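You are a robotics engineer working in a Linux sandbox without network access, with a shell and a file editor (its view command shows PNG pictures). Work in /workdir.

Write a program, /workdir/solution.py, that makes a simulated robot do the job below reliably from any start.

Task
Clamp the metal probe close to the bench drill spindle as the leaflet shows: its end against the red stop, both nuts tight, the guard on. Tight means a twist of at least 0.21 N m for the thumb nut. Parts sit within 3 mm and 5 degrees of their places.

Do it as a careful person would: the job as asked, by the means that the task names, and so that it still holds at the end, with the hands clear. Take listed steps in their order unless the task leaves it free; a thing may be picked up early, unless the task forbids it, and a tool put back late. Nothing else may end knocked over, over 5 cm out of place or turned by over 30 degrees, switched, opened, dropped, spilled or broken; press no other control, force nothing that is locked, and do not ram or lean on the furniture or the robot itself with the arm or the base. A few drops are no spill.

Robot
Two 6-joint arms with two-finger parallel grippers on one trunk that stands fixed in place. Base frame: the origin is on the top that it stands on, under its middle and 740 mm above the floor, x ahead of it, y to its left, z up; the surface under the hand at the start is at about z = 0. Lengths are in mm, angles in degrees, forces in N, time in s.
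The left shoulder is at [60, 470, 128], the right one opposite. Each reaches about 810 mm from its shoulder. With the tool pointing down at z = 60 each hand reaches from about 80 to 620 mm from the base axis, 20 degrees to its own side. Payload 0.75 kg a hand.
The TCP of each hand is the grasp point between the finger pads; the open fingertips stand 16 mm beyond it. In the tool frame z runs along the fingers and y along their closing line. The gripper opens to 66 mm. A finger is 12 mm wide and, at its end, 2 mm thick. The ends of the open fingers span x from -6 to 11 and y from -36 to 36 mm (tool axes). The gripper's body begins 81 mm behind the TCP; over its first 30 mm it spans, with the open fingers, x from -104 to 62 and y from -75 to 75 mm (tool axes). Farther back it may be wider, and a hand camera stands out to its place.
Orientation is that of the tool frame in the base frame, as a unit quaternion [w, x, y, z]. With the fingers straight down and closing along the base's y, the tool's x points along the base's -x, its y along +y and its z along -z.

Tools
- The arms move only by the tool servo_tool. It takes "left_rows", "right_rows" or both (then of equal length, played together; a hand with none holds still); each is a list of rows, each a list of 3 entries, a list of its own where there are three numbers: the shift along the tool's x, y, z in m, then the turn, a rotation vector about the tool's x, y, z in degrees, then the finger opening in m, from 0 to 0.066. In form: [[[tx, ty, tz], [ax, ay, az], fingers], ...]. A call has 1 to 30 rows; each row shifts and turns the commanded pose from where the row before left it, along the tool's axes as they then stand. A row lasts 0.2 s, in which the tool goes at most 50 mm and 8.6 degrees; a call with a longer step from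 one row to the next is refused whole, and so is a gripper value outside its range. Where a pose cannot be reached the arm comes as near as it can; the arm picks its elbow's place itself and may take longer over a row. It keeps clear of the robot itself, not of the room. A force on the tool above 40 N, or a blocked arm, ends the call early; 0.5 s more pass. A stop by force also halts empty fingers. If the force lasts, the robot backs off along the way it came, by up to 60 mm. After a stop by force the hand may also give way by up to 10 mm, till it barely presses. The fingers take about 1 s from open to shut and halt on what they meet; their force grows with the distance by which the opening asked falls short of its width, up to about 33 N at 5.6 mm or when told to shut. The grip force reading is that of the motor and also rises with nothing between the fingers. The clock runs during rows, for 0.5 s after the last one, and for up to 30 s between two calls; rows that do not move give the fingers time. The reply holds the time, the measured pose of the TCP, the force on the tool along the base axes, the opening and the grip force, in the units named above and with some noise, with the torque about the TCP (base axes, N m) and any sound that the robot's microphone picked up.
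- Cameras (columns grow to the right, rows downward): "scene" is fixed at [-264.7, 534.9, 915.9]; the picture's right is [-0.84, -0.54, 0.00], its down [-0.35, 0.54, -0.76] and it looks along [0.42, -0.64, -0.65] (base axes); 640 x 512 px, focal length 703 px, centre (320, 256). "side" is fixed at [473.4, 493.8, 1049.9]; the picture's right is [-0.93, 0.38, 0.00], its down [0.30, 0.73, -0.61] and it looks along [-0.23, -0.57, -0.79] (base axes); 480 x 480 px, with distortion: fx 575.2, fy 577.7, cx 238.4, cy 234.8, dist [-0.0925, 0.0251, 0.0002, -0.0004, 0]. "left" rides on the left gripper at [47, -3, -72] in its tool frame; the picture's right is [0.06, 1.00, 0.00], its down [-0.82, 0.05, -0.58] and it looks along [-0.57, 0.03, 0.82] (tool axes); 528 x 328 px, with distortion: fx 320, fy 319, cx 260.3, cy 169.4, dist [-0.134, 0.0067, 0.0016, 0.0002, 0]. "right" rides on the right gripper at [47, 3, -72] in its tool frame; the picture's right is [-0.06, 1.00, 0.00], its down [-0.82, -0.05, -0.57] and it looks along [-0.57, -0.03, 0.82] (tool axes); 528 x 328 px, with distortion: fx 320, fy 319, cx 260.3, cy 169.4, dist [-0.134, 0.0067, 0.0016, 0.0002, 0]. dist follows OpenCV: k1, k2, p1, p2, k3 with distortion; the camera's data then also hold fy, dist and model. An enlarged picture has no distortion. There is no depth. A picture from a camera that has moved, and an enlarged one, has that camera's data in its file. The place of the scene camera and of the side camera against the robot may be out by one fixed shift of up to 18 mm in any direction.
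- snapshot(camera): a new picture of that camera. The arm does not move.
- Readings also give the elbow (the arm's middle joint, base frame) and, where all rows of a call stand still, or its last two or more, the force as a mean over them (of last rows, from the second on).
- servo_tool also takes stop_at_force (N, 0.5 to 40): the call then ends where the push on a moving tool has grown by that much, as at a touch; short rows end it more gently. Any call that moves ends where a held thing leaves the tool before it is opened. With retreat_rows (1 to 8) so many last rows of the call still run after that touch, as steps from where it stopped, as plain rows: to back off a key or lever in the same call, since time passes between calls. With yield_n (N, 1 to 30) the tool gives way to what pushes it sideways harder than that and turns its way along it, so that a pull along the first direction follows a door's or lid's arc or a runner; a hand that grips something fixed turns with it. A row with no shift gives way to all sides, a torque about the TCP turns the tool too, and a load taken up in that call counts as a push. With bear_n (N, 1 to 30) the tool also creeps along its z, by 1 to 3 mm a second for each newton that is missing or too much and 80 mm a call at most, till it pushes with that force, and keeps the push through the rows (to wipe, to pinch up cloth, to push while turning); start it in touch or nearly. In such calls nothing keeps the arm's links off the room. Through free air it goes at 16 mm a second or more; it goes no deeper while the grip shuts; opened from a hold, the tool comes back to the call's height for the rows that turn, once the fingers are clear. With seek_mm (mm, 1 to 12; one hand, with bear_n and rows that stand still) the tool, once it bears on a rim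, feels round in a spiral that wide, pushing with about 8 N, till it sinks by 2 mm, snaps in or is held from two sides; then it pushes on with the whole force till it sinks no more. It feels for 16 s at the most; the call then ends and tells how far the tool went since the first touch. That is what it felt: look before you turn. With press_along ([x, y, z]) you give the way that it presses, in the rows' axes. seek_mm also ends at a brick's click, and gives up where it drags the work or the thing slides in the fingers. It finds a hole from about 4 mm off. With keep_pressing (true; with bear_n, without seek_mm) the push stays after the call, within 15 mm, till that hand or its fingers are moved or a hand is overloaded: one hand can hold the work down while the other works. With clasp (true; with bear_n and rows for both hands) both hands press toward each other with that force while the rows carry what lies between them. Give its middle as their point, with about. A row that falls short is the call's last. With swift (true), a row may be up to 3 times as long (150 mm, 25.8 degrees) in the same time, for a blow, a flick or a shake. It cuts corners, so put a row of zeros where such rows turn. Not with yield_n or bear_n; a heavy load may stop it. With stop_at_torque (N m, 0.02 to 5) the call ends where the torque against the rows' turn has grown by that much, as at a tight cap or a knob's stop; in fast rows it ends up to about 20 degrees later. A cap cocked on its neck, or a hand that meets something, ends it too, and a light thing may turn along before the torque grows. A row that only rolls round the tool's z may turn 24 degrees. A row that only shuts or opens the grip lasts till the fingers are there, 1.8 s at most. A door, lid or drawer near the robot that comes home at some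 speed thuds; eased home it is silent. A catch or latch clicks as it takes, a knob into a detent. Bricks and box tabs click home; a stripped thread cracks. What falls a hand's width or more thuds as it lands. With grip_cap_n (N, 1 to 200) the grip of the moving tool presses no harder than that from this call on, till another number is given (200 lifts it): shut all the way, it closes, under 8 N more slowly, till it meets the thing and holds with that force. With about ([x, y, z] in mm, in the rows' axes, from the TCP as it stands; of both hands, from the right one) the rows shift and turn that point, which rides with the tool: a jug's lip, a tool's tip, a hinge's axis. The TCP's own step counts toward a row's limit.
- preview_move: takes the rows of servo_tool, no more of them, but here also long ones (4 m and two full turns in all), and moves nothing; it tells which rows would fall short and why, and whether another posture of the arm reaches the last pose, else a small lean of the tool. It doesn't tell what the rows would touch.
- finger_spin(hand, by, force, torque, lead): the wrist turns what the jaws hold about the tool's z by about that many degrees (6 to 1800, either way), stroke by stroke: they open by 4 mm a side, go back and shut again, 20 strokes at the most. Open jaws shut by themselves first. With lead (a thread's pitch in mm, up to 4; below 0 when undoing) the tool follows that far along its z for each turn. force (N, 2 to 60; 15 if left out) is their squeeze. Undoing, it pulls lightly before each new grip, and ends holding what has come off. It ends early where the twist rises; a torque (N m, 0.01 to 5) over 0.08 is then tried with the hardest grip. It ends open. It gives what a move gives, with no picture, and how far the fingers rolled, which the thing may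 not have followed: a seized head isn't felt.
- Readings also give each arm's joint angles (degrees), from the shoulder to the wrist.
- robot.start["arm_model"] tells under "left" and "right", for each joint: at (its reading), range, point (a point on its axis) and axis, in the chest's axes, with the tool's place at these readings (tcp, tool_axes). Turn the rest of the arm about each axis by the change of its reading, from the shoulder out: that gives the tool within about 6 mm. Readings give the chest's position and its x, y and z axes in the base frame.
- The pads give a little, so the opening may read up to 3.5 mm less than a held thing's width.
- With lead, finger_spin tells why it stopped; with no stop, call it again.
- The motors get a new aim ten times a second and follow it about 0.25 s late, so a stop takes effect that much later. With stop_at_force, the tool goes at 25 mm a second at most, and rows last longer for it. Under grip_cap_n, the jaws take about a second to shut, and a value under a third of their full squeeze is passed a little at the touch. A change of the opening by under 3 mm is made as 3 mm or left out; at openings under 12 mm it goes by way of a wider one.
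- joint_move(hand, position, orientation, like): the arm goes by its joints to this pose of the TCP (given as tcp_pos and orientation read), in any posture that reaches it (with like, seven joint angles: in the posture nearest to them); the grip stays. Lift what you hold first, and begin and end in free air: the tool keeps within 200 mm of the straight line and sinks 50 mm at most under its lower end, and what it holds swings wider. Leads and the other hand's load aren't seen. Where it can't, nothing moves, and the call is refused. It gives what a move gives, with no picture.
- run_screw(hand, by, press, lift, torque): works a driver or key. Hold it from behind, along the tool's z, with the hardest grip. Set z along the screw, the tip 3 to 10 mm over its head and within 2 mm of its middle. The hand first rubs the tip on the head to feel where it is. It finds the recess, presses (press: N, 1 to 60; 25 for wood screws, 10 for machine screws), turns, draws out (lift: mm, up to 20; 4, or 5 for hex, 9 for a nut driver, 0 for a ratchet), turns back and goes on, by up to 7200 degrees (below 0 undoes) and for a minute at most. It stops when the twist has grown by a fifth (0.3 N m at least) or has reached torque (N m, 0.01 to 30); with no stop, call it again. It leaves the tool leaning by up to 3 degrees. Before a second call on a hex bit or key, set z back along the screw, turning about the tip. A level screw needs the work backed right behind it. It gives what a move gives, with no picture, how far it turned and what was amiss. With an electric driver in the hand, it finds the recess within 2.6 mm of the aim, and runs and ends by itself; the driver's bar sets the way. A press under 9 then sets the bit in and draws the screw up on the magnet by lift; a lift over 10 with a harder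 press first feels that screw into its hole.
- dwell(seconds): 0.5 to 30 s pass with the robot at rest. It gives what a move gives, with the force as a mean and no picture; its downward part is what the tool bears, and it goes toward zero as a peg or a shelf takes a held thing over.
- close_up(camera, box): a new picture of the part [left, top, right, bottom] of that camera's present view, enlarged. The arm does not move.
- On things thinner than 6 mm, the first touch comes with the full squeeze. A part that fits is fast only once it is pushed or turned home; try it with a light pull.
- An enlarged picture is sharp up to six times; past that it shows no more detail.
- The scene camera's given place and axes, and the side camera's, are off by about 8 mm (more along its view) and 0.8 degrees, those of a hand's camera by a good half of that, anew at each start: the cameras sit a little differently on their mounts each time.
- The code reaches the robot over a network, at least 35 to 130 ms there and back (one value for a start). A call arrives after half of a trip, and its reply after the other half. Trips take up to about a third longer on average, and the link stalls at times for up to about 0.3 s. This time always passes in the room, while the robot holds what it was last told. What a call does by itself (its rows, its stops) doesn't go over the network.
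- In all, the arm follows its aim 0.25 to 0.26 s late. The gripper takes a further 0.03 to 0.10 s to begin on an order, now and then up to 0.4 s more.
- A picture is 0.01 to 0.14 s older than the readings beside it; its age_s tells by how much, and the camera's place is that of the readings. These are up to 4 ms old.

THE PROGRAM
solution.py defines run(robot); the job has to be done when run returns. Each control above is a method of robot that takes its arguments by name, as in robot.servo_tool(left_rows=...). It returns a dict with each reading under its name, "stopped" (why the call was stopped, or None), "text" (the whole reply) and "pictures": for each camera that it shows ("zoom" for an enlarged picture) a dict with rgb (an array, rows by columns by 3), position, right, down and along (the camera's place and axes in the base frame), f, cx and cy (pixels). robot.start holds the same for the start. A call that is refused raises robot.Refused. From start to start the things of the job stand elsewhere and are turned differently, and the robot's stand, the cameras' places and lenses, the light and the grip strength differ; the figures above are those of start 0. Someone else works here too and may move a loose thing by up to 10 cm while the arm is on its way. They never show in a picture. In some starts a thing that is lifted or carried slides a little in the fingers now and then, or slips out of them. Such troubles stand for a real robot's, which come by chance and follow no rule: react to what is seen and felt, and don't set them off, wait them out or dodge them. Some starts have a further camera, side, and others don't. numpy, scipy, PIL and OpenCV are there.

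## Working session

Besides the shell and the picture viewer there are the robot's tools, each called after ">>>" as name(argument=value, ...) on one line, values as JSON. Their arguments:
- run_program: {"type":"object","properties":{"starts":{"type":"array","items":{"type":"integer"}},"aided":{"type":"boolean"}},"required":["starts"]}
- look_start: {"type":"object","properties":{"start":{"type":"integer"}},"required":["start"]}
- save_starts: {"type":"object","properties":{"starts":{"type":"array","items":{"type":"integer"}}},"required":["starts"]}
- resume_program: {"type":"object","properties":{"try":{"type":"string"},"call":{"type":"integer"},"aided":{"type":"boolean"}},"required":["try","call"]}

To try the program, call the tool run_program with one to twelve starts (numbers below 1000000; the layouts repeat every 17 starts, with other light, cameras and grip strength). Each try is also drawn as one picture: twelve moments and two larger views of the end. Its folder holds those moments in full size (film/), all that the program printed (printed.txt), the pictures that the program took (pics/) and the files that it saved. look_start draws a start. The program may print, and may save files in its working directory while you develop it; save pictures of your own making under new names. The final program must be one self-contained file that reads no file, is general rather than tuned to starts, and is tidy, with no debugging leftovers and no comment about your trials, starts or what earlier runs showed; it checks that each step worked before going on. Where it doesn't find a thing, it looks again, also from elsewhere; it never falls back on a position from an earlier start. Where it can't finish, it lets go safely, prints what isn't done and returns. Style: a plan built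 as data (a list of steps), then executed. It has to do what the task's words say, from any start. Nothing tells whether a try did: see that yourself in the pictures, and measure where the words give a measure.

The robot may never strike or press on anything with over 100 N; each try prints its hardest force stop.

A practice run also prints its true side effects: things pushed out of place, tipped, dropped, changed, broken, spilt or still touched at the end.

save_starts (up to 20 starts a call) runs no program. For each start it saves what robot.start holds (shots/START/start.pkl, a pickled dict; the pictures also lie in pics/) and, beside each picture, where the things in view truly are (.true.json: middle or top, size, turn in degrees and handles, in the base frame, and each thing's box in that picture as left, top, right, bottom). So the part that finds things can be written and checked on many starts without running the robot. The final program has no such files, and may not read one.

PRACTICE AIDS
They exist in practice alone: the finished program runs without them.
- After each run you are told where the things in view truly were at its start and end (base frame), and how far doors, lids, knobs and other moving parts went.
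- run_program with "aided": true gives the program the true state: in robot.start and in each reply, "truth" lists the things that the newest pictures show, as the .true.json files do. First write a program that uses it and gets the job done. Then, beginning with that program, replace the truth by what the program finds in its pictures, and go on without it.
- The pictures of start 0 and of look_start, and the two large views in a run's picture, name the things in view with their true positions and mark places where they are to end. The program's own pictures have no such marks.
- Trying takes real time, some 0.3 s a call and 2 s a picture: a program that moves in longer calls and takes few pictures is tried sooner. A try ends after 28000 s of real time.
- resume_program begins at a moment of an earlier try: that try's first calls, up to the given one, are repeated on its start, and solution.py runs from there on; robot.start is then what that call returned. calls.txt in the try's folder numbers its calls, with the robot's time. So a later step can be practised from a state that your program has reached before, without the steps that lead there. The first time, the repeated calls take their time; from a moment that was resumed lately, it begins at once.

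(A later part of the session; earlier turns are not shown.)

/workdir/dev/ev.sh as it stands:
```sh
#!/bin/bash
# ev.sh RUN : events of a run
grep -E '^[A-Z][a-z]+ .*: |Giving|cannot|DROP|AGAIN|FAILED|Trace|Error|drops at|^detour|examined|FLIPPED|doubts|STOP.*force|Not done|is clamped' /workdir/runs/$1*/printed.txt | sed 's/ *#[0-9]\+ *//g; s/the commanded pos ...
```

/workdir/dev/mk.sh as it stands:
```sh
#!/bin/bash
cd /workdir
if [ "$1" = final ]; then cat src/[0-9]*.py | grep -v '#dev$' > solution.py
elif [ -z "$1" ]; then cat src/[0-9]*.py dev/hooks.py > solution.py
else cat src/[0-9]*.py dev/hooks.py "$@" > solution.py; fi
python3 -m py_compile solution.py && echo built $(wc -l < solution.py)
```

>>> run_program(starts=[440,441,442,443,444,445,446,447,448,449,450,451], aided=true)

```text
start 440: the program ran to its end; ended at 946 s after 616 calls; force stops 0; side effects: none; picture: runs/026_start440/film.png
truly, at the start (base frame, mm): probe cradle middle [219.0, 51.0, 12.0], turned -85.0 degrees; strap clamp middle [110.0, -329.0, 5.0], turned -88.0 degrees; clamp collar middle [189.0, -355.0, 5.0], turned 60.0 degrees; probe cradle middle [201.0, -68.0, 12.0], turned -118.0 degrees; strap clamp middle [213.0, -415.0, 5.0], turned -49.0 degrees; clamp collar middle [288.0, -452.0, 5.0], turned 122.0 degrees; end stop middle [244.0, -4.0, 18.0], turned 97.0 degrees; spark guard middle [332.0, 15.0, 29.0], turned -82.0 degrees; short metal probe middle [146.0, -201.0, 26.0], turned -62.0 degrees; thumb nut middle [344.0, -400.0, 10.0], turned 93.0 degrees; thumb nut middle [325.0, -498.0, 10.0], turned 78.0 degrees; cylinder barrel middle [430.0, 485.0, 35.0], turned -90.0 degrees; rear head middle [237.0, 479.0, 12.0], turned -85.0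 degrees; knurled bolt middle [401.0, 257.0, 67.0], turned 90.0 degrees; piston middle [420.0, 565.0, 56.0], turned -90.0 degrees; leaflet middle [544.0, -288.0, 133.0], turned -82.0 degrees
truly, at the end (base frame, mm): probe cradle middle [310.0, -195.0, 28.0], turned -90.0 degrees; strap clamp middle [309.0, -281.0, 46.0], turned -90.0 degrees; clamp collar middle [311.0, -281.0, 57.0], turned -15.0 degrees; probe cradle middle [310.0, -281.0, 28.0], turned -90.0 degrees; strap clamp middle [309.0, -195.0, 46.0], turned -90.0 degrees; clamp collar middle [311.0, -195.0, 57.0], turned 168.0 degrees; end stop middle [314.0, -56.0, 11.0], turned 78.0 degrees; spark guard middle [286.0, -117.0, 45.0], turned -90.0 degrees; short metal probe middle [330.0, -223.0, 40.0], turned -90.0 degrees; thumb nut middle [311.0, -195.0, 78.0], turned 92.0 degrees; thumb nut middle [311.0, -281.0, 78.0], turned -62.0 degrees; cylinder barrel middle [430.0, 485.0, 35.0], turned -90.0 degrees; rear head middle [237.0, 479.0, 12.0], turned -85.0 degrees; leaflet middle [544.0, -288.0, 133.0], turned -82.0 degrees; knurled bolt middle [401.0, 257.0, 67.0], turned 90.0 degrees; piston middle [420.0, 565.0, 56.0], turned -90.0 degrees

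start 441: the program ran to its end; ended at 973 s after 618 calls; force stops 0; side effects: none; picture: runs/026_start441/film.png
truly, at the start (base frame, mm): probe cradle middle [173.0, 12.0, 12.0], turned -88.0 degrees; strap clamp middle [183.0, -400.0, 5.0], turned -100.0 degrees; clamp collar middle [251.0, -405.0, 5.0], turned 91.0 degrees; probe cradle middle [108.0, -121.0, 12.0], turned -102.0 degrees; strap clamp middle [203.0, -477.0, 5.0], turned -85.0 degrees; clamp collar middle [311.0, -382.0, 5.0], turned 93.0 degrees; end stop middle [222.0, -88.0, 18.0], turned 73.0 degrees; spark guard middle [326.0, -8.0, 29.0], turned -60.0 degrees; short metal probe middle [193.0, -263.0, 26.0], turned -113.0 degrees; thumb nut middle [354.0, -408.0, 10.0], turned 83.0 degrees; thumb nut middle [373.0, -465.0, 10.0], turned 118.0 degrees; cylinder barrel middle [430.0, 485.0, 35.0], turned -90.0 degrees; knurled bolt middle [401.0, 257.0, 67.0], turned 90.0 degrees; rear head middle [237.0, 479.0, 12.0], turned -85.0 degrees; return spring middle [245.0, 560.0, 20.0], turned -90.0 degrees; piston middle [420.0, 565.0, 56.0], turned -90.0 degrees
truly, at the end (base frame, mm): probe cradle middle [310.0, -194.0, 28.0], turned -90.0 degrees; strap clamp middle [309.0, -281.0, 46.0], turned -90.0 degrees; clamp collar middle [311.0, -280.0, 57.0], turned -18.0 degrees; probe cradle middle [310.0, -281.0, 28.0], turned -90.0 degrees; strap clamp middle [309.0, -195.0, 46.0], turned -90.0 degrees; clamp collar middle [311.0, -195.0, 57.0], turned -106.0 degrees; end stop middle [330.0, -323.0, 34.0], turned -16.0 degrees; spark guard middle [286.0, -117.0, 45.0], turned -90.0 degrees; short metal probe middle [330.0, -220.0, 40.0], turned -90.0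 degrees; thumb nut middle [311.0, -281.0, 78.0], turned 84.0 degrees; thumb nut middle [311.0, -195.0, 78.0], turned 150.0 degrees; cylinder barrel middle [430.0, 485.0, 35.0], turned -90.0 degrees; knurled bolt middle [401.0, 257.0, 67.0], turned 90.0 degrees; rear head middle [237.0, 479.0, 12.0], turned -85.0 degrees; return spring middle [245.0, 560.0, 20.0], turned -90.0 degrees; piston middle [420.0, 565.0, 56.0], turned -90.0 degrees

start 442: the program ran to its end; ended at 1160 s after 698 calls; force stops 0; side effects: none; picture: runs/026_start442/film.png
truly, at the start (base frame, mm): probe cradle middle [244.0, 88.0, 12.0], turned -85.0 degrees; strap clamp middle [144.0, -351.0, 5.0], turned -117.0 degrees; clamp collar middle [228.0, -373.0, 5.0], turned 74.0 degrees; probe cradle middle [206.0, -47.0, 12.0], turned -58.0 degrees; strap clamp middle [225.0, -424.0, 5.0], turned -101.0 degrees; clamp collar middle [235.0, -481.0, 5.0], turned 109.0 degrees; end stop middle [287.0, -2.0, 18.0], turned 83.0 degrees; spark guard middle [438.0, 17.0, 29.0], turned -50.0 degrees; short metal probe middle [194.0, -215.0, 26.0], turned -83.0 degrees; thumb nut middle [374.0, -401.0, 10.0], turned 70.0 degrees; thumb nut middle [412.0, -483.0, 10.0], turned 56.0 degrees; cylinder barrel middle [430.0, 485.0, 35.0], turned -90.0 degrees; rear head middle [237.0, 479.0, 12.0], turned -85.0 degrees; return spring middle [245.0, 560.0, 20.0], turned -90.0 degrees; knurled bolt middle [401.0, 257.0, 67.0], turned 90.0 degrees; piston middle [420.0, 565.0, 56.0], turned -90.0 degrees
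truly, at the end (base frame, mm): probe cradle middle [310.0, -281.0, 28.0], turned -90.0 degrees; strap clamp middle [309.0, -281.0, 46.0], turned -90.0 degrees; clamp collar middle [312.0, -195.0, 57.0], turned -76.0 degrees; probe cradle middle [310.0, -195.0, 28.0], turned -90.0 degrees; strap clamp middle [309.0, -195.0, 46.0], turned -90.0 degrees; clamp collar middle [311.0, -281.0, 57.0], turned 120.0 degrees; end stop middle [330.0, -322.0, 34.0], turned -115.0 degrees; spark guard middle [286.0, -117.0, 45.0], turned -90.0 degrees; short metal probe middle [330.0, -221.0, 40.0], turned -90.0 degrees; thumb nut middle [311.0, -281.0, 78.0], turned -105.0 degrees; thumb nut middle [311.0, -195.0, 78.0], turned -103.0 degrees; cylinder barrel middle [430.0, 485.0, 35.0], turned -90.0 degrees; rear head middle [237.0, 479.0, 12.0], turned -85.0 degrees; return spring middle [245.0, 560.0, 20.0], turned -90.0 degrees; knurled bolt middle [401.0, 257.0, 67.0], turned 90.0 degrees; piston middle [420.0, 565.0, 56.0], turned -90.0 degrees

start 443: the program ran to its end; ended at 2261 s after 1159 calls; force stops 0; side effects: none; picture: runs/026_start443/film.png
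truly, at the start (base frame, mm): probe cradle middle [269.0, 36.0, 12.0], turned -94.0 degrees; strap clamp middle [156.0, -315.0, 5.0], turned -95.0 degrees; clamp collar middle [285.0, -383.0, 5.0], turned 84.0 degrees; probe cradle middle [232.0, -56.0, 12.0], turned -75.0 degrees; strap clamp middle [215.0, -398.0, 5.0], turned -66.0 degrees; clamp collar middle [365.0, -481.0, 5.0], turned 105.0 degrees; end stop middle [307.0, -28.0, 18.0], turned 114.0 degrees; spark guard middle [391.0, 5.0, 29.0], turned -96.0 degrees; short metal probe middle [198.0, -195.0, 26.0], turned -85.0 degrees; thumb nut middle [361.0, -409.0, 10.0], turned 81.0 degrees; thumb nut middle [286.0, -503.0, 10.0], turned 66.0 degrees; cylinder barrel middle [430.0, 485.0, 35.0], turned -90.0 degrees; rear head middle [237.0, 479.0, 12.0], turned -85.0 degrees; knurled bolt middle [401.0, 257.0, 67.0], turned 90.0 degrees; piston middle [420.0, 565.0, 56.0], turned -90.0 degrees; knurled bolt middle [401.0, 212.0, 67.0], turned 90.0 degrees
truly, at the end (base frame, mm): probe cradle middle [310.0, -281.0, 28.0], turned -90.0 degrees; strap clamp middle [309.0, -281.0, 46.0], turned -91.0 degrees; clamp collar middle [312.0, -195.0, 57.0], turned -110.0 degrees; probe cradle middle [310.0, -195.0, 28.0], turned -90.0 degrees; strap clamp middle [308.0, -195.0, 46.0], turned -90.0 degrees; clamp collar middle [296.0, -341.0, 21.0], turned 138.0 degrees; end stop middle [330.0, -322.0, 34.0], turned -4.0 degrees; spark guard middle [391.0, 5.0, 29.0], turned -96.0 degrees; short metal probe middle [330.0, -222.0, 40.0], turned 90.0 degrees; thumb nut middle [311.0, -195.0, 78.0], turned -88.0 degrees; thumb nut middle [311.0, -281.0, 78.0], turned 152.0 degrees; cylinder barrel middle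 [430.0, 485.0, 35.0], turned -90.0 degrees; rear head middle [237.0, 479.0, 12.0], turned -85.0 degrees; knurled bolt middle [401.0, 257.0, 67.0], turned 90.0 degrees; piston middle [420.0, 565.0, 56.0], turned -90.0 degrees; knurled bolt middle [401.0, 212.0, 67.0], turned 90.0 degrees

start 444: the program ran to its end; ended at 989 s after 681 calls; force stops 0; side effects: none; picture: runs/026_start444/film.png
truly, at the start (base frame, mm): probe cradle middle [280.0, 83.0, 12.0], turned -122.0 degrees; strap clamp middle [128.0, -333.0, 5.0], turned -65.0 degrees; clamp collar middle [292.0, -389.0, 5.0], turned 78.0 degrees; probe cradle middle [112.0, -170.0, 12.0], turned -109.0 degrees; strap clamp middle [231.0, -380.0, 5.0], turned -113.0 degrees; clamp collar middle [205.0, -459.0, 5.0], turned 69.0 degrees; end stop middle [413.0, -29.0, 18.0], turned 73.0 degrees; spark guard middle [305.0, -7.0, 29.0], turned -125.0 degrees; short metal probe middle [206.0, -243.0, 26.0], turned -84.0 degrees; thumb nut middle [352.0, -404.0, 10.0], turned 100.0 degrees; thumb nut middle [352.0, -488.0, 10.0], turned 72.0 degrees; cylinder barrel middle [430.0, 485.0, 35.0], turned -90.0 degrees; rear head middle [237.0, 479.0, 12.0], turned -85.0 degrees; return spring middle [245.0, 560.0, 20.0], turned -90.0 degrees; knurled bolt middle [401.0, 257.0, 67.0], turned 90.0 degrees; piston middle [420.0, 565.0, 56.0], turned -90.0 degrees
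truly, at the end (base frame, mm): probe cradle middle [310.0, -281.0, 28.0], turned -90.0 degrees; strap clamp middle [309.0, -281.0, 47.0], turned -89.0 degrees; clamp collar middle [311.0, -195.0, 58.0], turned -28.0 degrees; probe cradle middle [310.0, -195.0, 28.0], turned -90.0 degrees; strap clamp middle [309.0, -195.0, 48.0], turned -90.0 degrees; clamp collar middle [311.0, -281.0, 57.0], turned 57.0 degrees; end stop middle [302.0, -367.0, 11.0], turned -103.0 degrees; spark guard middle [286.0, -117.0, 45.0], turned -90.0 degrees; short metal probe middle [331.0, -264.0, 41.0], turned 87.0 degrees; thumb nut middle [311.0, -195.0, 78.0], turned 103.0 degrees; thumb nut middle [311.0, -281.0, 78.0], turned -62.0 degrees; cylinder barrel middle [430.0, 485.0, 35.0], turned -90.0 degrees; rear head middle [237.0, 479.0, 12.0], turned -85.0 degrees; return spring middle [245.0, 560.0, 20.0], turned -90.0 degrees; knurled bolt middle [401.0, 257.0, 67.0], turned 90.0 degrees; piston middle [420.0, 565.0, 56.0], turned -90.0 degrees

start 445: the program ran to its end; ended at 2615 s after 1151 calls; force stops 0; side effects: ph nut0 is still touched; picture: runs/026_start445/film.png
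truly, at the start (base frame, mm): probe cradle middle [256.0, 76.0, 12.0], turned -74.0 degrees; strap clamp middle [173.0, -366.0, 5.0], turned -63.0 degrees; clamp collar middle [179.0, -289.0, 5.0], turned 52.0 degrees; probe cradle middle [162.0, -23.0, 12.0], turned -81.0 degrees; strap clamp middle [285.0, -494.0, 5.0], turned -72.0 degrees; clamp collar middle [298.0, -399.0, 5.0], turned 109.0 degrees; end stop middle [280.0, -33.0, 18.0], turned 119.0 degrees; spark guard middle [411.0, 4.0, 29.0], turned -102.0 degrees; short metal probe middle [195.0, -185.0, 26.0], turned -77.0 degrees; thumb nut middle [414.0, -388.0, 10.0], turned 66.0 degrees; thumb nut middle [355.0, -463.0, 10.0], turned 103.0 degrees; cylinder barrel middle [430.0, 485.0, 35.0], turned -90.0 degrees; knurled bolt middle [401.0, 257.0, 67.0], turned 90.0 degrees; rear head middle [237.0, 479.0, 12.0], turned -85.0 degrees; return spring middle [245.0, 560.0, 20.0], turned -90.0 degrees; piston middle [420.0, 565.0, 56.0], turned -90.0 degrees
truly, at the end (base frame, mm): probe cradle middle [310.0, -195.0, 28.0], turned -90.0 degrees; strap clamp middle [309.0, -281.0, 46.0], turned -90.0 degrees; clamp collar middle [125.0, -494.0, 10.0], turned -110.0 degrees; probe cradle middle [310.0, -281.0, 28.0], turned -90.0 degrees; strap clamp middle [308.0, -195.0, 46.0], turned -90.0 degrees; clamp collar middle [311.0, -195.0, 57.0], turned 18.0 degrees; end stop middle [248.0, -176.0, 11.0], turned 10.0 degrees; spark guard middle [411.0, 4.0, 29.0], turned -102.0 degrees; short metal probe middle [330.0, -227.0, 40.0], turned 90.0 degrees; thumb nut middle [405.0, -260.0, 182.0], turned 107.0 degrees; thumb nut middle [311.0, -195.0, 78.0], turned 117.0 degrees; leaflet middle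 [554.0, -302.0, 133.0], turned -89.0 degrees; small probe rest middle [191.0, -183.0, 14.0], turned -80.0 degrees; cylinder barrel middle [430.0, 485.0, 35.0], turned -90.0 degrees; knurled bolt middle [401.0, 257.0, 67.0], turned 90.0 degrees; rear head middle [237.0, 479.0, 12.0], turned -85.0 degrees

start 446: the program ran to its end; ended at 280 s after 130 calls; force stops 0; side effects: none; picture: runs/026_start446/film.png
truly, at the start (base frame, mm): probe cradle middle [111.0, -9.0, 12.0], turned -68.0 degrees; strap clamp middle [224.0, -387.0, 5.0], turned -105.0 degrees; clamp collar middle [203.0, -338.0, 5.0], turned 90.0 degrees; probe cradle middle [104.0, -144.0, 12.0], turned -61.0 degrees; strap clamp middle [117.0, -338.0, 5.0], turned -59.0 degrees; clamp collar middle [299.0, -452.0, 5.0], turned 57.0 degrees; end stop middle [271.0, -12.0, 18.0], turned 59.0 degrees; spark guard middle [445.0, -9.0, 29.0], turned -79.0 degrees; short metal probe middle [206.0, -239.0, 26.0], turned -91.0 degrees; thumb nut middle [430.0, -385.0, 10.0], turned 83.0 degrees; thumb nut middle [377.0, -431.0, 10.0], turned 89.0 degrees; cylinder barrel middle [430.0, 485.0, 35.0], turned -90.0 degrees; rear head middle [237.0, 479.0, 12.0], turned -85.0 degrees; knurled bolt middle [401.0, 257.0, 67.0], turned 90.0 degrees; return spring middle [245.0, 560.0, 20.0], turned -90.0 degrees; piston middle [420.0, 565.0, 56.0], turned -90.0 degrees
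truly, at the end (base frame, mm): probe cradle middle [310.0, -281.0, 28.0], turned -90.0 degrees; strap clamp middle [224.0, -387.0, 5.0], turned -105.0 degrees; clamp collar middle [203.0, -338.0, 5.0], turned 90.0 degrees; probe cradle middle [310.0, -195.0, 28.0], turned -90.0 degrees; strap clamp middle [117.0, -338.0, 5.0], turned -59.0 degrees; clamp collar middle [299.0, -452.0, 5.0], turned 57.0 degrees; end stop middle [267.0, -7.0, 11.0], turned -18.0 degrees; spark guard middle [445.0, -9.0, 29.0], turned -79.0 degrees; short metal probe middle [206.0, -239.0, 26.0], turned -91.0 degrees; thumb nut middle [430.0, -385.0, 10.0], turned 83.0 degrees; thumb nut middle [377.0, -431.0, 10.0], turned 89.0 degrees; guide bush middle [235.0, 170.0, 11.0], turned 90.0 degrees; knurled bolt middle [401.0, 124.0, 67.0], turned 90.0 degrees; wiper ring middle [310.0, 175.0, 5.0], turned -90.0 degrees; knurled bolt middle [400.0, 168.0, 67.0], turned 90.0 degrees; front head middle [245.0, 250.0, 11.0], turned -94.0 degrees

start 447: the program ran to its end; ended at 1952 s after 988 calls; force stops 0; side effects: none; picture: runs/026_start447/film.png
truly, at the start (base frame, mm): probe cradle middle [198.0, 51.0, 12.0], turned -126.0 degrees; strap clamp middle [145.0, -371.0, 5.0], turned -83.0 degrees; clamp collar middle [254.0, -393.0, 5.0], turned 60.0 degrees; probe cradle middle [190.0, -71.0, 12.0], turned -107.0 degrees; strap clamp middle [193.0, -445.0, 5.0], turned -114.0 degrees; clamp collar middle [262.0, -491.0, 5.0], turned 69.0 degrees; end stop middle [294.0, -26.0, 18.0], turned 62.0 degrees; spark guard middle [415.0, 8.0, 29.0], turned -84.0 degrees; short metal probe middle [189.0, -204.0, 26.0], turned -85.0 degrees; thumb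 nut middle [407.0, -406.0, 10.0], turned 112.0 degrees; thumb nut middle [343.0, -440.0, 10.0], turned 114.0 degrees; cylinder barrel middle [430.0, 485.0, 35.0], turned -90.0 degrees; rear head middle [237.0, 479.0, 12.0], turned -85.0 degrees; return spring middle [245.0, 560.0, 20.0], turned -90.0 degrees; knurled bolt middle [401.0, 257.0, 67.0], turned 90.0 degrees; piston middle [420.0, 565.0, 56.0], turned -90.0 degrees
truly, at the end (base frame, mm): probe cradle middle [310.0, -195.0, 28.0], turned -90.0 degrees; strap clamp middle [309.0, -281.0, 46.0], turned -89.0 degrees; clamp collar middle [311.0, -281.0, 57.0], turned -15.0 degrees; probe cradle middle [310.0, -281.0, 28.0], turned -90.0 degrees; strap clamp middle [309.0, -195.0, 46.0], turned -89.0 degrees; clamp collar middle [259.0, -392.0, 5.0], turned 162.0 degrees; end stop middle [330.0, -322.0, 34.0], turned -41.0 degrees; spark guard middle [286.0, -117.0, 45.0], turned -90.0 degrees; short metal probe middle [330.0, -221.0, 40.0], turned -90.0 degrees; thumb nut middle [311.0, -195.0, 78.0], turned 155.0 degrees; thumb nut middle [311.0, -281.0, 78.0], turned 131.0 degrees; cylinder barrel middle [430.0, 485.0, 35.0], turned -90.0 degrees; rear head middle [237.0, 479.0, 12.0], turned -85.0 degrees; return spring middle [245.0, 560.0, 20.0], turned -90.0 degrees; knurled bolt middle [401.0, 257.0, 67.0], turned 90.0 degrees; piston middle [420.0, 565.0, 56.0], turned -90.0 degrees

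start 448: the program ran to its end; ended at 1015 s after 638 calls; force stops 0; side effects: none; picture: runs/026_start448/film.png
truly, at the start (base frame, mm): probe cradle middle [203.0, 56.0, 12.0], turned -105.0 degrees; strap clamp middle [94.0, -320.0, 5.0], turned -61.0 degrees; clamp collar middle [284.0, -404.0, 5.0], turned 127.0 degrees; probe cradle middle [86.0, -171.0, 12.0], turned -91.0 degrees; strap clamp middle [158.0, -378.0, 5.0], turned -90.0 degrees; clamp collar middle [222.0, -358.0, 5.0], turned 60.0 degrees; end stop middle [309.0, 24.0, 18.0], turned 96.0 degrees; spark guard middle [391.0, 13.0, 29.0], turned -98.0 degrees; short metal probe middle [205.0, -257.0, 26.0], turned -82.0 degrees; thumb nut middle [378.0, -409.0, 10.0], turned 77.0 degrees; thumb nut middle [420.0, -474.0, 10.0], turned 112.0 degrees; cylinder barrel middle [430.0, 485.0, 35.0], turned -90.0 degrees; rear head middle [237.0, 479.0, 12.0], turned -85.0 degrees; knurled bolt middle [401.0, 257.0, 67.0], turned 90.0 degrees; piston middle [420.0, 565.0, 56.0], turned -90.0 degrees; knurled bolt middle [401.0, 212.0, 67.0], turned 90.0 degrees
truly, at the end (base frame, mm): probe cradle middle [310.0, -281.0, 28.0], turned -90.0 degrees; strap clamp middle [309.0, -195.0, 46.0], turned -90.0 degrees; clamp collar middle [311.0, -195.0, 57.0], turned -73.0 degrees; probe cradle middle [310.0, -195.0, 28.0], turned -90.0 degrees; strap clamp middle [309.0, -281.0, 46.0], turned -90.0 degrees; clamp collar middle [311.0, -281.0, 57.0], turned 30.0 degrees; end stop middle [330.0, -323.0, 34.0], turned -88.0 degrees; spark guard middle [286.0, -117.0, 45.0], turned 90.0 degrees; short metal probe middle [330.0, -221.0, 40.0], turned 90.0 degrees;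 thumb nut middle [311.0, -281.0, 78.0], turned -73.0 degrees; thumb nut middle [311.0, -195.0, 78.0], turned 143.0 degrees; cylinder barrel middle [430.0, 485.0, 35.0], turned -90.0 degrees; rear head middle [237.0, 479.0, 12.0], turned -85.0 degrees; knurled bolt middle [401.0, 257.0, 67.0], turned 90.0 degrees; piston middle [420.0, 565.0, 56.0], turned -90.0 degrees; knurled bolt middle [401.0, 212.0, 67.0], turned 90.0 degrees

start 449: the program ran to its end; ended at 1155 s after 730 calls; force stops 0; side effects: none; picture: runs/026_start449/film.png
truly, at the start (base frame, mm): probe cradle middle [187.0, 49.0, 12.0], turned -99.0 degrees; strap clamp middle [196.0, -352.0, 5.0], turned -119.0 degrees; clamp collar middle [352.0, -407.0, 5.0], turned 99.0 degrees; probe cradle middle [209.0, -56.0, 12.0], turned -121.0 degrees; strap clamp middle [98.0, -347.0, 5.0], turned -102.0 degrees; clamp collar middle [199.0, -467.0, 5.0], turned 119.0 degrees; end stop middle [422.0, -26.0, 18.0], turned 105.0 degrees; spark guard middle [293.0, 18.0, 29.0], turned -119.0 degrees; short metal probe middle [143.0, -214.0, 26.0], turned -54.0 degrees; thumb nut middle [411.0, -412.0, 10.0], turned 88.0 degrees; thumb nut middle [304.0, -508.0, 10.0], turned 102.0 degrees; cylinder barrel middle [430.0, 485.0, 35.0], turned -90.0 degrees; rear head middle [237.0, 479.0, 12.0], turned -85.0 degrees; return spring middle [245.0, 560.0, 20.0], turned -90.0 degrees; knurled bolt middle [401.0, 257.0, 67.0], turned 90.0 degrees; piston middle [420.0, 565.0, 56.0], turned -90.0 degrees
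truly, at the end (base frame, mm): probe cradle middle [310.0, -281.0, 28.0], turned -90.0 degrees; strap clamp middle [309.0, -195.0, 45.0], turned -91.0 degrees; clamp collar middle [461.0, -230.0, 9.0], turned 19.0 degrees; probe cradle middle [310.0, -195.0, 28.0], turned -90.0 degrees; strap clamp middle [308.0, -281.0, 45.0], turned -91.0 degrees; clamp collar middle [311.0, -194.0, 56.0], turned 58.0 degrees; end stop middle [330.0, -323.0, 34.0], turned -121.0 degrees; spark guard middle [286.0, -117.0, 45.0], turned -90.0 degrees; short metal probe middle [176.0, -235.0, 10.0], turned 59.0 degrees; thumb nut middle [311.0, -281.0, 78.0], turned -57.0 degrees; thumb nut middle [311.0, -195.0, 78.0], turned 178.0 degrees; cylinder barrel middle [430.0, 485.0, 35.0], turned -90.0 degrees; rear head middle [237.0, 479.0, 12.0], turned -85.0 degrees; return spring middle [245.0, 560.0, 20.0], turned -90.0 degrees; knurled bolt middle [401.0, 257.0, 67.0], turned 90.0 degrees; piston middle [420.0, 565.0, 56.0], turned -90.0 degrees

start 450: the program ran to its end; ended at 794 s after 471 calls; force stops 0; side effects: none; picture: runs/026_start450/film.png
truly, at the start (base frame, mm): probe cradle middle [279.0, 65.0, 12.0], turned -79.0 degrees; strap clamp middle [203.0, -381.0, 5.0], turned -101.0 degrees; clamp collar middle [229.0, -424.0, 5.0], turned 90.0 degrees; probe cradle middle [212.0, 10.0, 12.0], turned -100.0 degrees; strap clamp middle [337.0, -496.0, 5.0], turned -90.0 degrees; clamp collar middle [280.0, -424.0, 5.0], turned 54.0 degrees; end stop middle [399.0, 15.0, 18.0], turned 93.0 degrees; spark guard middle [298.0, -2.0, 29.0], turned -92.0 degrees; short metal probe middle [155.0, -198.0, 26.0], turned -81.0 degrees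; thumb nut middle [355.0, -394.0, 10.0], turned 67.0 degrees; thumb nut middle [436.0, -463.0, 10.0], turned 92.0 degrees; cylinder barrel middle [430.0, 485.0, 35.0], turned -90.0 degrees; rear head middle [237.0, 479.0, 12.0], turned -85.0 degrees; knurled bolt middle [401.0, 257.0, 67.0], turned 90.0 degrees; piston middle [420.0, 565.0, 56.0], turned -90.0 degrees; leaflet middle [568.0, -298.0, 133.0], turned -90.0 degrees
truly, at the end (base frame, mm): probe cradle middle [310.0, -195.0, 28.0], turned -90.0 degrees; strap clamp middle [308.0, -281.0, 46.0], turned -90.0 degrees; clamp collar middle [311.0, -195.0, 57.0], turned -69.0 degrees; probe cradle middle [310.0, -281.0, 28.0], turned -90.0 degrees; strap clamp middle [308.0, -195.0, 46.0], turned -90.0 degrees; clamp collar middle [311.0, -281.0, 57.0], turned -119.0 degrees; end stop middle [330.0, -323.0, 34.0], turned -132.0 degrees; spark guard middle [286.0, -117.0, 45.0], turned -90.0 degrees; short metal probe middle [330.0, -222.0, 40.0], turned 90.0 degrees; thumb nut middle [311.0, -195.0, 78.0], turned 74.0 degrees; thumb nut middle [311.0, -281.0, 78.0], turned 1.0 degrees; cylinder barrel middle [430.0, 485.0, 35.0], turned -90.0 degrees; rear head middle [237.0, 479.0, 12.0], turned -85.0 degrees; knurled bolt middle [401.0, 257.0, 67.0], turned 90.0 degrees; piston middle [420.0, 565.0, 56.0], turned -90.0 degrees; leaflet middle [568.0, -298.0, 133.0], turned -90.0 degrees

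start 451: the program ran to its end; ended at 849 s after 488 calls; force stops 1, the hardest at 40 N; side effects: none; picture: runs/026_start451/film.png
truly, at the start (base frame, mm): probe cradle middle [316.0, 92.0, 12.0], turned -93.0 degrees; strap clamp middle [187.0, -310.0, 5.0], turned -113.0 degrees; clamp collar middle [230.0, -423.0, 5.0], turned 111.0 degrees; probe cradle middle [117.0, -148.0, 12.0], turned -59.0 degrees; strap clamp middle [216.0, -492.0, 5.0], turned -110.0 degrees; clamp collar middle [322.0, -436.0, 5.0], turned 114.0 degrees; end stop middle [215.0, -36.0, 18.0], turned 101.0 degrees; spark guard middle [294.0, 15.0, 29.0], turned -94.0 degrees; short metal probe middle [207.0, -181.0, 26.0], turned -94.0 degrees; thumb nut middle [404.0, -386.0, 10.0], turned 82.0 degrees; thumb nut middle [293.0, -496.0, 10.0], turned 64.0 degrees; cylinder barrel middle [430.0, 485.0, 35.0], turned -90.0 degrees; rear head middle [237.0, 479.0, 12.0], turned -85.0 degrees; knurled bolt middle [401.0, 257.0, 67.0], turned 90.0 degrees; piston middle [420.0, 565.0, 56.0], turned -90.0 degrees; knurled bolt middle [401.0, 212.0, 67.0], turned 90.0 degrees
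truly, at the end (base frame, mm): probe cradle middle [301.0, 125.0, 12.0], turned -76.0 degrees; strap clamp middle [187.0, -310.0, 5.0], turned -113.0 degrees; clamp collar middle [230.0, -423.0, 5.0], turned 111.0 degrees; probe cradle middle [310.0, -195.0, 28.0], turned -90.0 degrees; strap clamp middle [216.0, -492.0, 5.0], turned -110.0 degrees; clamp collar middle [322.0, -436.0, 5.0], turned 114.0 degrees; end stop middle [215.0, -36.0, 18.0], turned 101.0 degrees; spark guard middle [294.0, 15.0, 29.0], turned -94.0 degrees; short metal probe middle [207.0, -181.0, 26.0], turned -94.0 degrees; thumb nut middle [404.0, -386.0, 10.0], turned 82.0 degrees; thumb nut middle [293.0, -496.0, 10.0], turned 64.0 degrees; wiper ring middle [310.0, 175.0, 5.0], turned -90.0 degrees; guide bush middle [235.0, 170.0, 11.0], turned 90.0 degrees; bolt block middle [400.0, 190.0, 28.0], turned -90.0 degrees; knurled bolt middle [401.0, 124.0, 67.0], turned 90.0 degrees; clamp pad middle [335.0, 250.0, 11.0], turned 90.0 degrees
```

```bash
cd /workdir; dev/mk.sh final; for s in 440 441 442 443 444 445; do echo "--- $s"; W=170 dev/ev.sh 026_start$s | grep -v '^detour\|^examined \[0. 0' | head -60; done
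```

```text
built 2433
--- 440
drops at {1, 2, 3, 6, 8, 9}
DROPPED cradle [206.35 -89.21  70.14]
Fit the cradle by the end stop: the cradle slipped out of the fingers
examined [204.37 -71.44  11.84] [-0.    0.02  1.  ] 0.68 2
AGAIN cradle [([204.0, -71.0, 12.0], [-0.0, 0.0, 1.0])] TRUE [([310.0, -195.0, 28.0], 0), ([199.0, -69.0, 12.0], 0)]
DROPPED end stop [256.14 -65.82  78.54]
Fit the end stop: the end stop slipped out of the fingers
examined [318.83 -59.91  11.73] [ 0.    1.   -0.03] 0.62 2
AGAIN end stop [([319.0, -60.0, 11.0], [-0.0, 1.0, -0.0])] TRUE [([314.0, -56.0, 11.0], 90)]
examined [319.13 -59.75  11.54] [ 0.    1.   -0.03] 0.61 2
AGAIN end stop [([319.0, -60.0, 11.0], [-0.0, 1.0, -0.0])] TRUE [([314.0, -56.0, 11.0], 90)]
Fit the end stop: there is no way to hold the end stop
examined [319.24 -60.    11.69] [ 0.    1.   -0.03] 0.62 2
AGAIN end stop [([319.0, -60.0, 11.0], [0.0, 1.0, -0.0])] TRUE [([314.0, -56.0, 11.0], 90)]
Fit the end stop: there is no way to hold the end stop
examined [318.92 -59.86  12.  ] [ 0.    1.   -0.03] 0.61 2
AGAIN end stop [([319.0, -60.0, 11.0], [-0.0, 1.0, -0.0])] TRUE [([314.0, -56.0, 11.0], 90)]
Fit the end stop: there is no way to hold the end stop
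examined [319.13 -59.98  11.64] [ 0.    1.   -0.03] 0.64 2
AGAIN end stop [([319.0, -60.0, 11.0], [-0.0, 1.0, -0.0])] TRUE [([314.0, -56.0, 11.0], 90)]
Fit the end stop: there is no way to hold the end stop
examined [319.19 -59.83  11.91] [ 0.    1.   -0.03] 0.61 2
AGAIN end stop [([319.0, -60.0, 11.0], [0.0, 1.0, -0.0])] TRUE [([314.0, -56.0, 11.0], 90)]
Fit the end stop: there is no way to hold the end stop
FAILED Fit the end stop there is no way to hold the end stop
Lay the probe in: the fingers missed the probe
DROPPED probe [ 179.5  -220.83   70.9 ]
Lay the probe in: the probe slipped out of the fingers
examined [ 149.4  -203.73   27.34] [0. 1. 0.] 0.8 2
AGAIN probe [([149.0, -204.0, 27.0], [0.0, 1.0, 0.0])] TRUE [([146.0, -201.0, 26.0], 43)]
Traceback (most recent call last):
Lay the probe in: 
Traceback (most recent call last):
Lay the probe in: 
Traceback (most recent call last):
Lay the probe in: 
Traceback (most recent call last):
Lay the probe in: 
FAILED Lay the probe in 
DROPPED collar [ 326.56 -399.82   64.51]
Fit the collar by the drill: the collar slipped out of the fingers
examined [ 319.35 -405.73    4.72] [0.   0.01 1.  ] 0.62 2
AGAIN collar [([192.0, -358.0, 5.0], [0.0, 0.0, 1.0]), ([319.0, -406.0, 5.0], [0.0, 0.0, 1.0])] TRUE [([189.0, -355.0, 5.0], 0), ([317.0, -402.0, 5.0], 0)]
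DROPPED thumb nut [ 313.62 -198.23   94.59]
Put on the thumb nut by the drill: the thumb nut slipped out of the fingers
DROPPED thumb nut [ 316.63 -284.67   94.58]
Put on the thumb nut by the end stop: the thumb nut slipped out of the fingers
Traceback (most recent call last):
See that the probe is at the stop: 
Traceback (most recent call last):
See that the probe is at the stop: 
Traceback (most recent call last):
See that the probe is at the stop: 
Traceback (most recent call last):
See that the probe is at the stop: 
Traceback (most recent call last):
See that the probe is at the stop: 
Traceback (most recent call last):
See that the probe is at the stop: 
FAILED See that the probe is at the stop 
--- 441
drops at {0, 1, 3, 6, 13}
DROPPED cradle [140.57 -39.28  67.54]
Fit the cradle by the drill: the cradle slipped out of the fingers
examined [144.7   -2.02  13.64] [0.01 0.02 1.  ] 0.69 2
AGAIN cradle [([98.0, -117.0, 12.0], [-0.0, 0.0, 1.0]), ([145.0, -2.0, 12.0], [0.0, 0.0, 1.0])] TRUE [([158.0, -6.0, 12.0], 0), ([108.0, -121.0, 12.0], 0)]
DROPPED probe [ 187.81 -244.76   86.86]
Lay the probe in: the probe slipped out of the fingers
examined [ 183.9  -249.41   13.23] [0.   1.   0.07] 0.69 2
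AGAIN probe [([184.0, -249.0, 13.0], [0.0, 1.0, 0.07])] TRUE [([192.0, -254.0, 12.0], 9)]
Lay the probe in: the fingers missed the probe
DROPPED collar [ 330.99 -337.49  112.37]
Fit the collar by the drill: the collar slipped out of the fingers
examined [ 311.61 -399.89    4.38] [-0.01 -0.01  1.  ] 0.61 2
AGAIN collar [([304.0, -376.0, 4.0], [-0.0, -0.0, 1.0]), ([312.0, -400.0, 5.0], [-0.0, -0.0, 1.0])] TRUE [([317.0, -406.0, 5.0], 180), ([311.0, -382.0, 5.0], 0)]
DROPPED guard [237.2   -6.75  82.21]
Fit the guard: the guard slipped out of the fingers
examined [295.21  42.56   7.06] [-0.98  0.02 -0.17] 0.51 2
AGAIN guard [([295.0, 43.0, 6.0], [-0.99, -0.0, -0.14])] TRUE [([309.0, 36.0, 6.0], 98)]
doubts 1.1000000000001027
--- 442
drops at {1, 3, 4, 7, 8, 13}
DROPPED cradle [246.53  30.11  64.3 ]
Fit the cradle by the end stop: the cradle slipped out of the fingers
examined [261.61  61.38  10.24] [0.   0.03 1.  ] 0.57 2
AGAIN cradle [([262.0, 61.0, 12.0], [0.0, 0.0, 1.0])] TRUE [([257.0, 64.0, 12.0], 0), ([310.0, -195.0, 28.0], 0)]
DROPPED probe [ 243.29 -205.75  100.98]
Lay the probe in: the probe slipped out of the fingers
examined [ 193.17 -208.47   28.29] [-0.    1.    0.01] 0.68 2
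AGAIN probe [([193.0, -208.0, 28.0], [-0.0, 1.0, 0.01])] TRUE [([192.0, -206.0, 30.0], 16)]
DROPPED collar [ 311.   -284.96   91.  ]
Fit the collar by the end stop: the collar slipped out of the fingers
DROPPED thumb nut [ 323.04 -220.76  130.5 ]
Put on the thumb nut by the drill: the thumb nut slipped out of the fingers
examined [ 439.67 -215.75   17.08] [0.   1.   0.01] 0.55 2
AGAIN thumb nut [([411.0, -488.0, 10.0], [-0.0, -0.0, 1.0]), ([440.0, -216.0, 14.0], [0.0, 1.0, -0.0])] TRUE [([438.0, -210.0, 15.0], 90), ([412.0, -483.0, 10.0], 0)]
DROPPED guard [446.01  15.52  60.02]
Fit the guard: the guard slipped out of the fingers
      2   examined [ 0.  0. 29.] [0. 0. 1.] 0.0 0
examined [255.71 183.71  29.67] [-0.08  0.02  1.  ] 0.21 2
examined [223.73 150.62  23.72] [ 0.7  -0.72  0.07] 0.16 2
examined [461.69  26.34  28.1 ] [ 0.   -0.01  1.  ] 0.53 2
AGAIN guard [([462.0, 26.0, 29.0], [-0.0, 0.0, 1.0])] TRUE [([458.0, 32.0, 29.0], 0)]
doubts 0.10000000000010623
--- 443
drops at {0, 1, 3, 7, 8}
DROPPED cradle [243.03 -89.9   68.54]
Fit the cradle by the drill: the cradle slipped out of the fingers
examined [241.81 -53.41  11.9 ] [0. 0. 1.] 0.76 2
AGAIN cradle [([270.0, 38.0, 12.0], [0.0, 0.0, 1.0]), ([242.0, -53.0, 12.0], [0.0, 0.0, 1.0])] TRUE [([269.0, 36.0, 12.0], 0), ([240.0, -56.0, 12.0], 0)]
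DROPPED cradle [ 263.16 -226.58  122.72]
Fit the cradle by the end stop: the cradle slipped out of the fingers
examined [ 238.83 -187.88   12.22] [0.01 0.02 1.  ] 0.68 2
AGAIN cradle [([239.0, -188.0, 12.0], [0.0, 0.0, 1.0])] TRUE [([236.0, -190.0, 12.0], 0), ([310.0, -195.0, 28.0], 0)]
examined [ 165.04 -204.62   26.73] [0.   1.   0.01] 0.8 2
AGAIN probe [([165.0, -205.0, 27.0], [0.0, 1.0, 0.01])] TRUE [([163.0, -206.0, 26.0], 166)]
Lay the probe in: the probe is not where it was
DROPPED probe [ 235.62 -243.55  102.38]
Lay the probe in: the probe slipped out of the fingers
examined [ 212.7  -236.35   16.14] [-0.    1.   -0.04] 0.55 2
AGAIN probe [([213.0, -236.0, 18.0], [-0.0, 1.0, -0.0])] TRUE [([207.0, -238.0, 14.0], 141)]
DROPPED collar [ 305.21 -284.17   85.99]
Fit the collar by the end stop: the collar slipped out of the fingers
examined [ 311.65 -318.3    21.01] [-0.01 -0.01  1.  ] 0.67 2
AGAIN collar [([312.0, -318.0, 21.0], [0.0, 0.0, 1.0])] TRUE [([311.0, -195.0, 57.0], 0), ([308.0, -320.0, 21.0], 0)]
Fit the collar by the end stop: the collar slipped out of the fingers
  examined [ 0.  -0.   4.5] [0. 0. 1.] 0.0 0
  examined [ 323.54 -255.05   24.85] [-0.    0.99 -0.11] 0.51 1
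AGAIN collar [([324.0, -255.0, 25.0], [-0.0, 1.0, -0.0])] TRUE [([312.0, -195.0, 57.0], 0), ([312.0, -284.0, 77.0], 47)]
      9   examined [ 0.  -0.   4.5] [0. 0. 1.] 0.0 0
examined [63.09  7.5  23.74] [ 0.    0.94 -0.34] 0.24 1
      3   examined [ 0.  -0.   4.5] [0. 0. 1.] 0.0 0
  examined [ 322.6  -257.93   20.22] [ 0.03  0.28 -0.96] 0.43 1
examined [ 100.21 -585.63   24.01] [0.   1.   0.04] 0.24 2
      2   examined [ 0.  -0.   4.5] [0. 0. 1.] 0.0 0
examined [ 392.51 -557.87   20.31] [-0.08  0.19  0.98] 0.17 1
      2   examined [ 0.  -0.   4.5] [0. 0. 1.] 0.0 0
examined [61.97  3.1  24.34] [ 0.    0.96 -0.29] 0.23 1
      2   examined [ 0.  -0.   4.5] [0. 0. 1.] 0.0 0
AGAIN collar [] TRUE [([312.0, -195.0, 57.0], 0), ([312.0, -284.0, 77.0], 47)]
Fit the collar by the end stop: there is no way to hold the collar
FAILED Fit the collar by the end stop there is no way to hold the collar
DROPPED thumb nut [ 309.48 -190.83  102.49]
Put on the thumb nut by the drill: the thumb nut slipped out of the fingers
examined [ 280.18 -243.55   25.82] [-0.01 -0.01 -1.  ] 0.59 2
AGAIN thumb nut [([290.0, -500.0, 10.0], [-0.0, -0.0, 1.0]), ([280.0, -244.0, 26.0], [-0.0, -0.0, -1.0])] TRUE [([278.0, -246.0, 26.0], 180), ([286.0, -503.0, 10.0], 0)]
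Put on the thumb nut by the drill: the thumb nut has moved
Put on the thumb nut by the drill: the thumb nut lies otherwise than it seemed to
measure [ 216.97 -175.99   13.09    1.1  -125.28 -128.26] 0.29 13.9 FLIPPED
examined [ 217.32 -155.76    9.01] [0.02 0.08 1.  ] 0.58 2
AGAIN thumb nut [([290.0, -500.0, 10.0], [-0.0, -0.0, 1.0]), ([217.0, -156.0, 10.0], [0.0, 0.0, 1.0])] TRUE [([214.0, -158.0, 10.0], 0), ([286.0, -503.0, 10.0], 0)]
Put on the thumb nut by the drill: the thumb nut is not where it was
Put on the thumb nut by the end stop: the arm does not get where it should
      6 Fit the guard: the arm does not get where it should
FAILED Fit the guard the arm does not get where it should
doubts 0.40000000000010516
--- 444
drops at {0, 1, 2, 3, 13}
DROPPED cradle [193.22  20.66  45.47]
Fit the cradle by the end stop: the cradle slipped out of the fingers
examined [235.34  60.91  11.63] [0.01 0.02 1.  ] 0.59 2
AGAIN cradle [([235.0, 61.0, 12.0], [0.0, 0.0, 1.0])] TRUE [([239.0, 55.0, 12.0], 0), ([310.0, -195.0, 28.0], 0)]
DROPPED end stop [ 331.28 -313.87   68.84]
Fit the end stop: the end stop slipped out of the fingers
examined [ 304.39 -359.2    11.46] [-0.99  0.11 -0.  ] 0.54 2
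AGAIN end stop [([304.0, -359.0, 11.0], [-0.0, 1.0, -0.0])] TRUE [([302.0, -367.0, 11.0], 90)]
examined [ 304.27 -359.36   11.42] [0. 1. 0.] 0.56 2
AGAIN end stop [([304.0, -359.0, 11.0], [-0.0, 1.0, 0.0])] TRUE [([302.0, -367.0, 11.0], 90)]
Fit the end stop: there is no way to hold the end stop
examined [ 304.01 -359.39   11.78] [-0.62 -0.78  0.01] 0.55 2
AGAIN end stop [([304.0, -359.0, 11.0], [0.0, 1.0, 0.0])] TRUE [([302.0, -367.0, 11.0], 90)]
Fit the end stop: there is no way to hold the end stop
examined [ 304.19 -359.28   10.84] [-0.39  0.92 -0.  ] 0.58 2
AGAIN end stop [([304.0, -359.0, 11.0], [-0.0, 1.0, -0.0])] TRUE [([302.0, -367.0, 11.0], 90)]
Fit the end stop: there is no way to hold the end stop
examined [ 304.34 -359.23   10.78] [ 0.42 -0.91  0.  ] 0.59 2
AGAIN end stop [([304.0, -359.0, 11.0], [-0.0, 1.0, 0.0])] TRUE [([302.0, -367.0, 11.0], 90)]
Fit the end stop: there is no way to hold the end stop
examined [ 303.85 -359.36   11.62] [0.   1.   0.01] 0.55 2
AGAIN end stop [([304.0, -359.0, 11.0], [0.0, 1.0, 0.0])] TRUE [([302.0, -367.0, 11.0], 90)]
Fit the end stop: there is no way to hold the end stop
FAILED Fit the end stop there is no way to hold the end stop
DROPPED probe [ 226.43 -258.7    92.71]
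Lay the probe in: the probe slipped out of the fingers
examined [ 273.36 -241.67   17.02] [-0.    1.   -0.02] 0.44 2
examined [ 193.83 -235.     12.82] [-0.   1.   0.1] 0.58 2
AGAIN probe [([194.0, -235.0, 13.0], [-0.0, 1.0, 0.1])] TRUE [([228.0, -244.0, 15.0], 26)]
Traceback (most recent call last):
Lay the probe in: 
Lay the probe in: the probe has moved
Traceback (most recent call last):
Lay the probe in: 
      2 Lay the probe in: the probe has moved
FAILED Lay the probe in the probe has moved
      3 Fit the collar by the drill: the collar does not go onto its pin
Traceback (most recent call last):
See that the probe is at the stop: 
Traceback (most recent call last):
See that the probe is at the stop: 
Traceback (most recent call last):
See that the probe is at the stop: 
Traceback (most recent call last):
See that the probe is at the stop: 
Traceback (most recent call last):
See that the probe is at the stop: 
Traceback (most recent call last):
See that the probe is at the stop: 
FAILED See that the probe is at the stop 
DROPPED guard [ 281.97 -108.04   66.32]
Fit the guard: the guard slipped out of the fingers
doubts 0.0
--- 445
drops at {2, 6, 7, 8, 9, 13}
DROPPED end stop [223.1  -97.46  79.13]
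Fit the end stop: the end stop slipped out of the fingers
examined [ 257.94 -178.52   10.88] [0.   1.   0.01] 0.63 2
AGAIN end stop [([258.0, -179.0, 11.0], [0.0, 1.0, -0.0])] TRUE [([248.0, -176.0, 11.0], 89)]
examined [ 257.82 -178.57   11.46] [0. 1. 0.] 0.62 2
AGAIN end stop [([258.0, -179.0, 11.0], [-0.0, 1.0, 0.0])] TRUE [([248.0, -176.0, 11.0], 89)]
Fit the end stop: there is no way to hold the end stop
examined [ 258.22 -178.55   11.26] [-1.    0.07  0.01] 0.61 2
AGAIN end stop [([258.0, -179.0, 11.0], [-0.0, 1.0, 0.0])] TRUE [([248.0, -176.0, 11.0], 89)]
Fit the end stop: there is no way to hold the end stop
examined [ 257.87 -178.4    11.8 ] [0. 1. 0.] 0.6 2
AGAIN end stop [([258.0, -178.0, 11.0], [0.0, 1.0, 0.0])] TRUE [([248.0, -176.0, 11.0], 89)]
Fit the end stop: there is no way to hold the end stop
examined [ 258.06 -178.31   11.16] [-0.89 -0.46  0.  ] 0.63 2
AGAIN end stop [([258.0, -178.0, 11.0], [0.0, 1.0, 0.0])] TRUE [([248.0, -176.0, 11.0], 89)]
Fit the end stop: there is no way to hold the end stop
examined [ 257.91 -178.23   11.24] [-0.49 -0.87  0.  ] 0.62 2
AGAIN end stop [([258.0, -178.0, 11.0], [-0.0, 1.0, 0.0])] TRUE [([248.0, -176.0, 11.0], 89)]
Fit the end stop: there is no way to hold the end stop
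FAILED Fit the end stop there is no way to hold the end stop
Traceback (most recent call last):
Lay the probe in: 
Traceback (most recent call last):
Lay the probe in: 
Lay the probe in: the probe lies otherwise than it seemed to
Traceback (most recent call last):
Lay the probe in: 
Lay the probe in: the probe has moved
Traceback (most recent call last):
Lay the probe in: 
FAILED Lay the probe in 
DROPPED collar [ 268.86 -244.24   91.1 ]
Fit the collar by the drill: the collar slipped out of the fingers
examined [ 241.83 -272.29    9.26] [ 0.  1. -0.] 0.66 2
AGAIN collar [([305.0, -402.0, 5.0], [0.0, -0.0, 1.0]), ([242.0, -272.0, 9.0], [0.0, 1.0, -0.0])] TRUE [([233.0, -270.0, 10.0], 90), ([298.0, -399.0, 5.0], 0)]
DROPPED collar [ 206.08 -220.69   63.53]
Fit the collar by the end stop: the collar slipped out of the fingers
      2   examined [ 0.  -0.   4.5] [0. 0. 1.] 0.0 0
examined [ 224.71 -210.34    2.72] [0.01 0.15 0.99] 0.13 2
  examined [ 0.  -0.   4.5] [0. 0. 1.] 0.0 0
  examined [ 112.97 -370.11   24.63] [ 0.    1.   -0.01] 0.17 1
      4   examined [ 0.  -0.   4.5] [0. 0. 1.] 0.0 0
examined [ 232.85 -222.6    10.8 ] [0.   1.   0.01] 0.27 2
      8   examined [ 0.  -0.   4.5] [0. 0. 1.] 0.0 0
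  examined [ 246.16 -575.27   25.88] [0.   0.99 0.13] 0.16 1
AGAIN collar [] TRUE [([125.0, -494.0, 10.0], 90), ([311.0, -195.0, 57.0], 0)]
      5   examined [ 0.  -0.   4.5] [0. 0. 1.] 0.0 0
  examined [61.08 -7.25 10.45] [-0.    1.   -0.01] 0.25 1
      6   examined [ 0.  -0.   4.5] [0. 0. 1.] 0.0 0
  examined [ 426.33 -545.07   23.27] [-0.02  0.94 -0.35] 0.43 1
      4   examined [ 0.  -0.   4.5] [0. 0. 1.] 0.0 0
examined [ 249.33 -557.96   18.75] [-0.05 -0.03  1.  ] 0.15 2
Fit the collar by the end stop: no collar is to be seen
FAILED Fit the collar by the end stop no collar is to be seen
DROPPED thumb nut [ 336.08 -208.41  110.68]
Put on the thumb nut by the drill: the thumb nut slipped out of the fingers
examined [ 417.8  -253.53    9.84] [0.04 0.05 1.  ] 0.57 2
AGAIN thumb nut [([361.0, -466.0, 10.0], [0.0, -0.0, 1.0]), ([418.0, -254.0, 10.0], [0.0, 0.0, 1.0])] TRUE [([409.0, -249.0, 10.0], 0), ([355.0, -463.0, 10.0], 0)]
Traceback (most recent call last):
```

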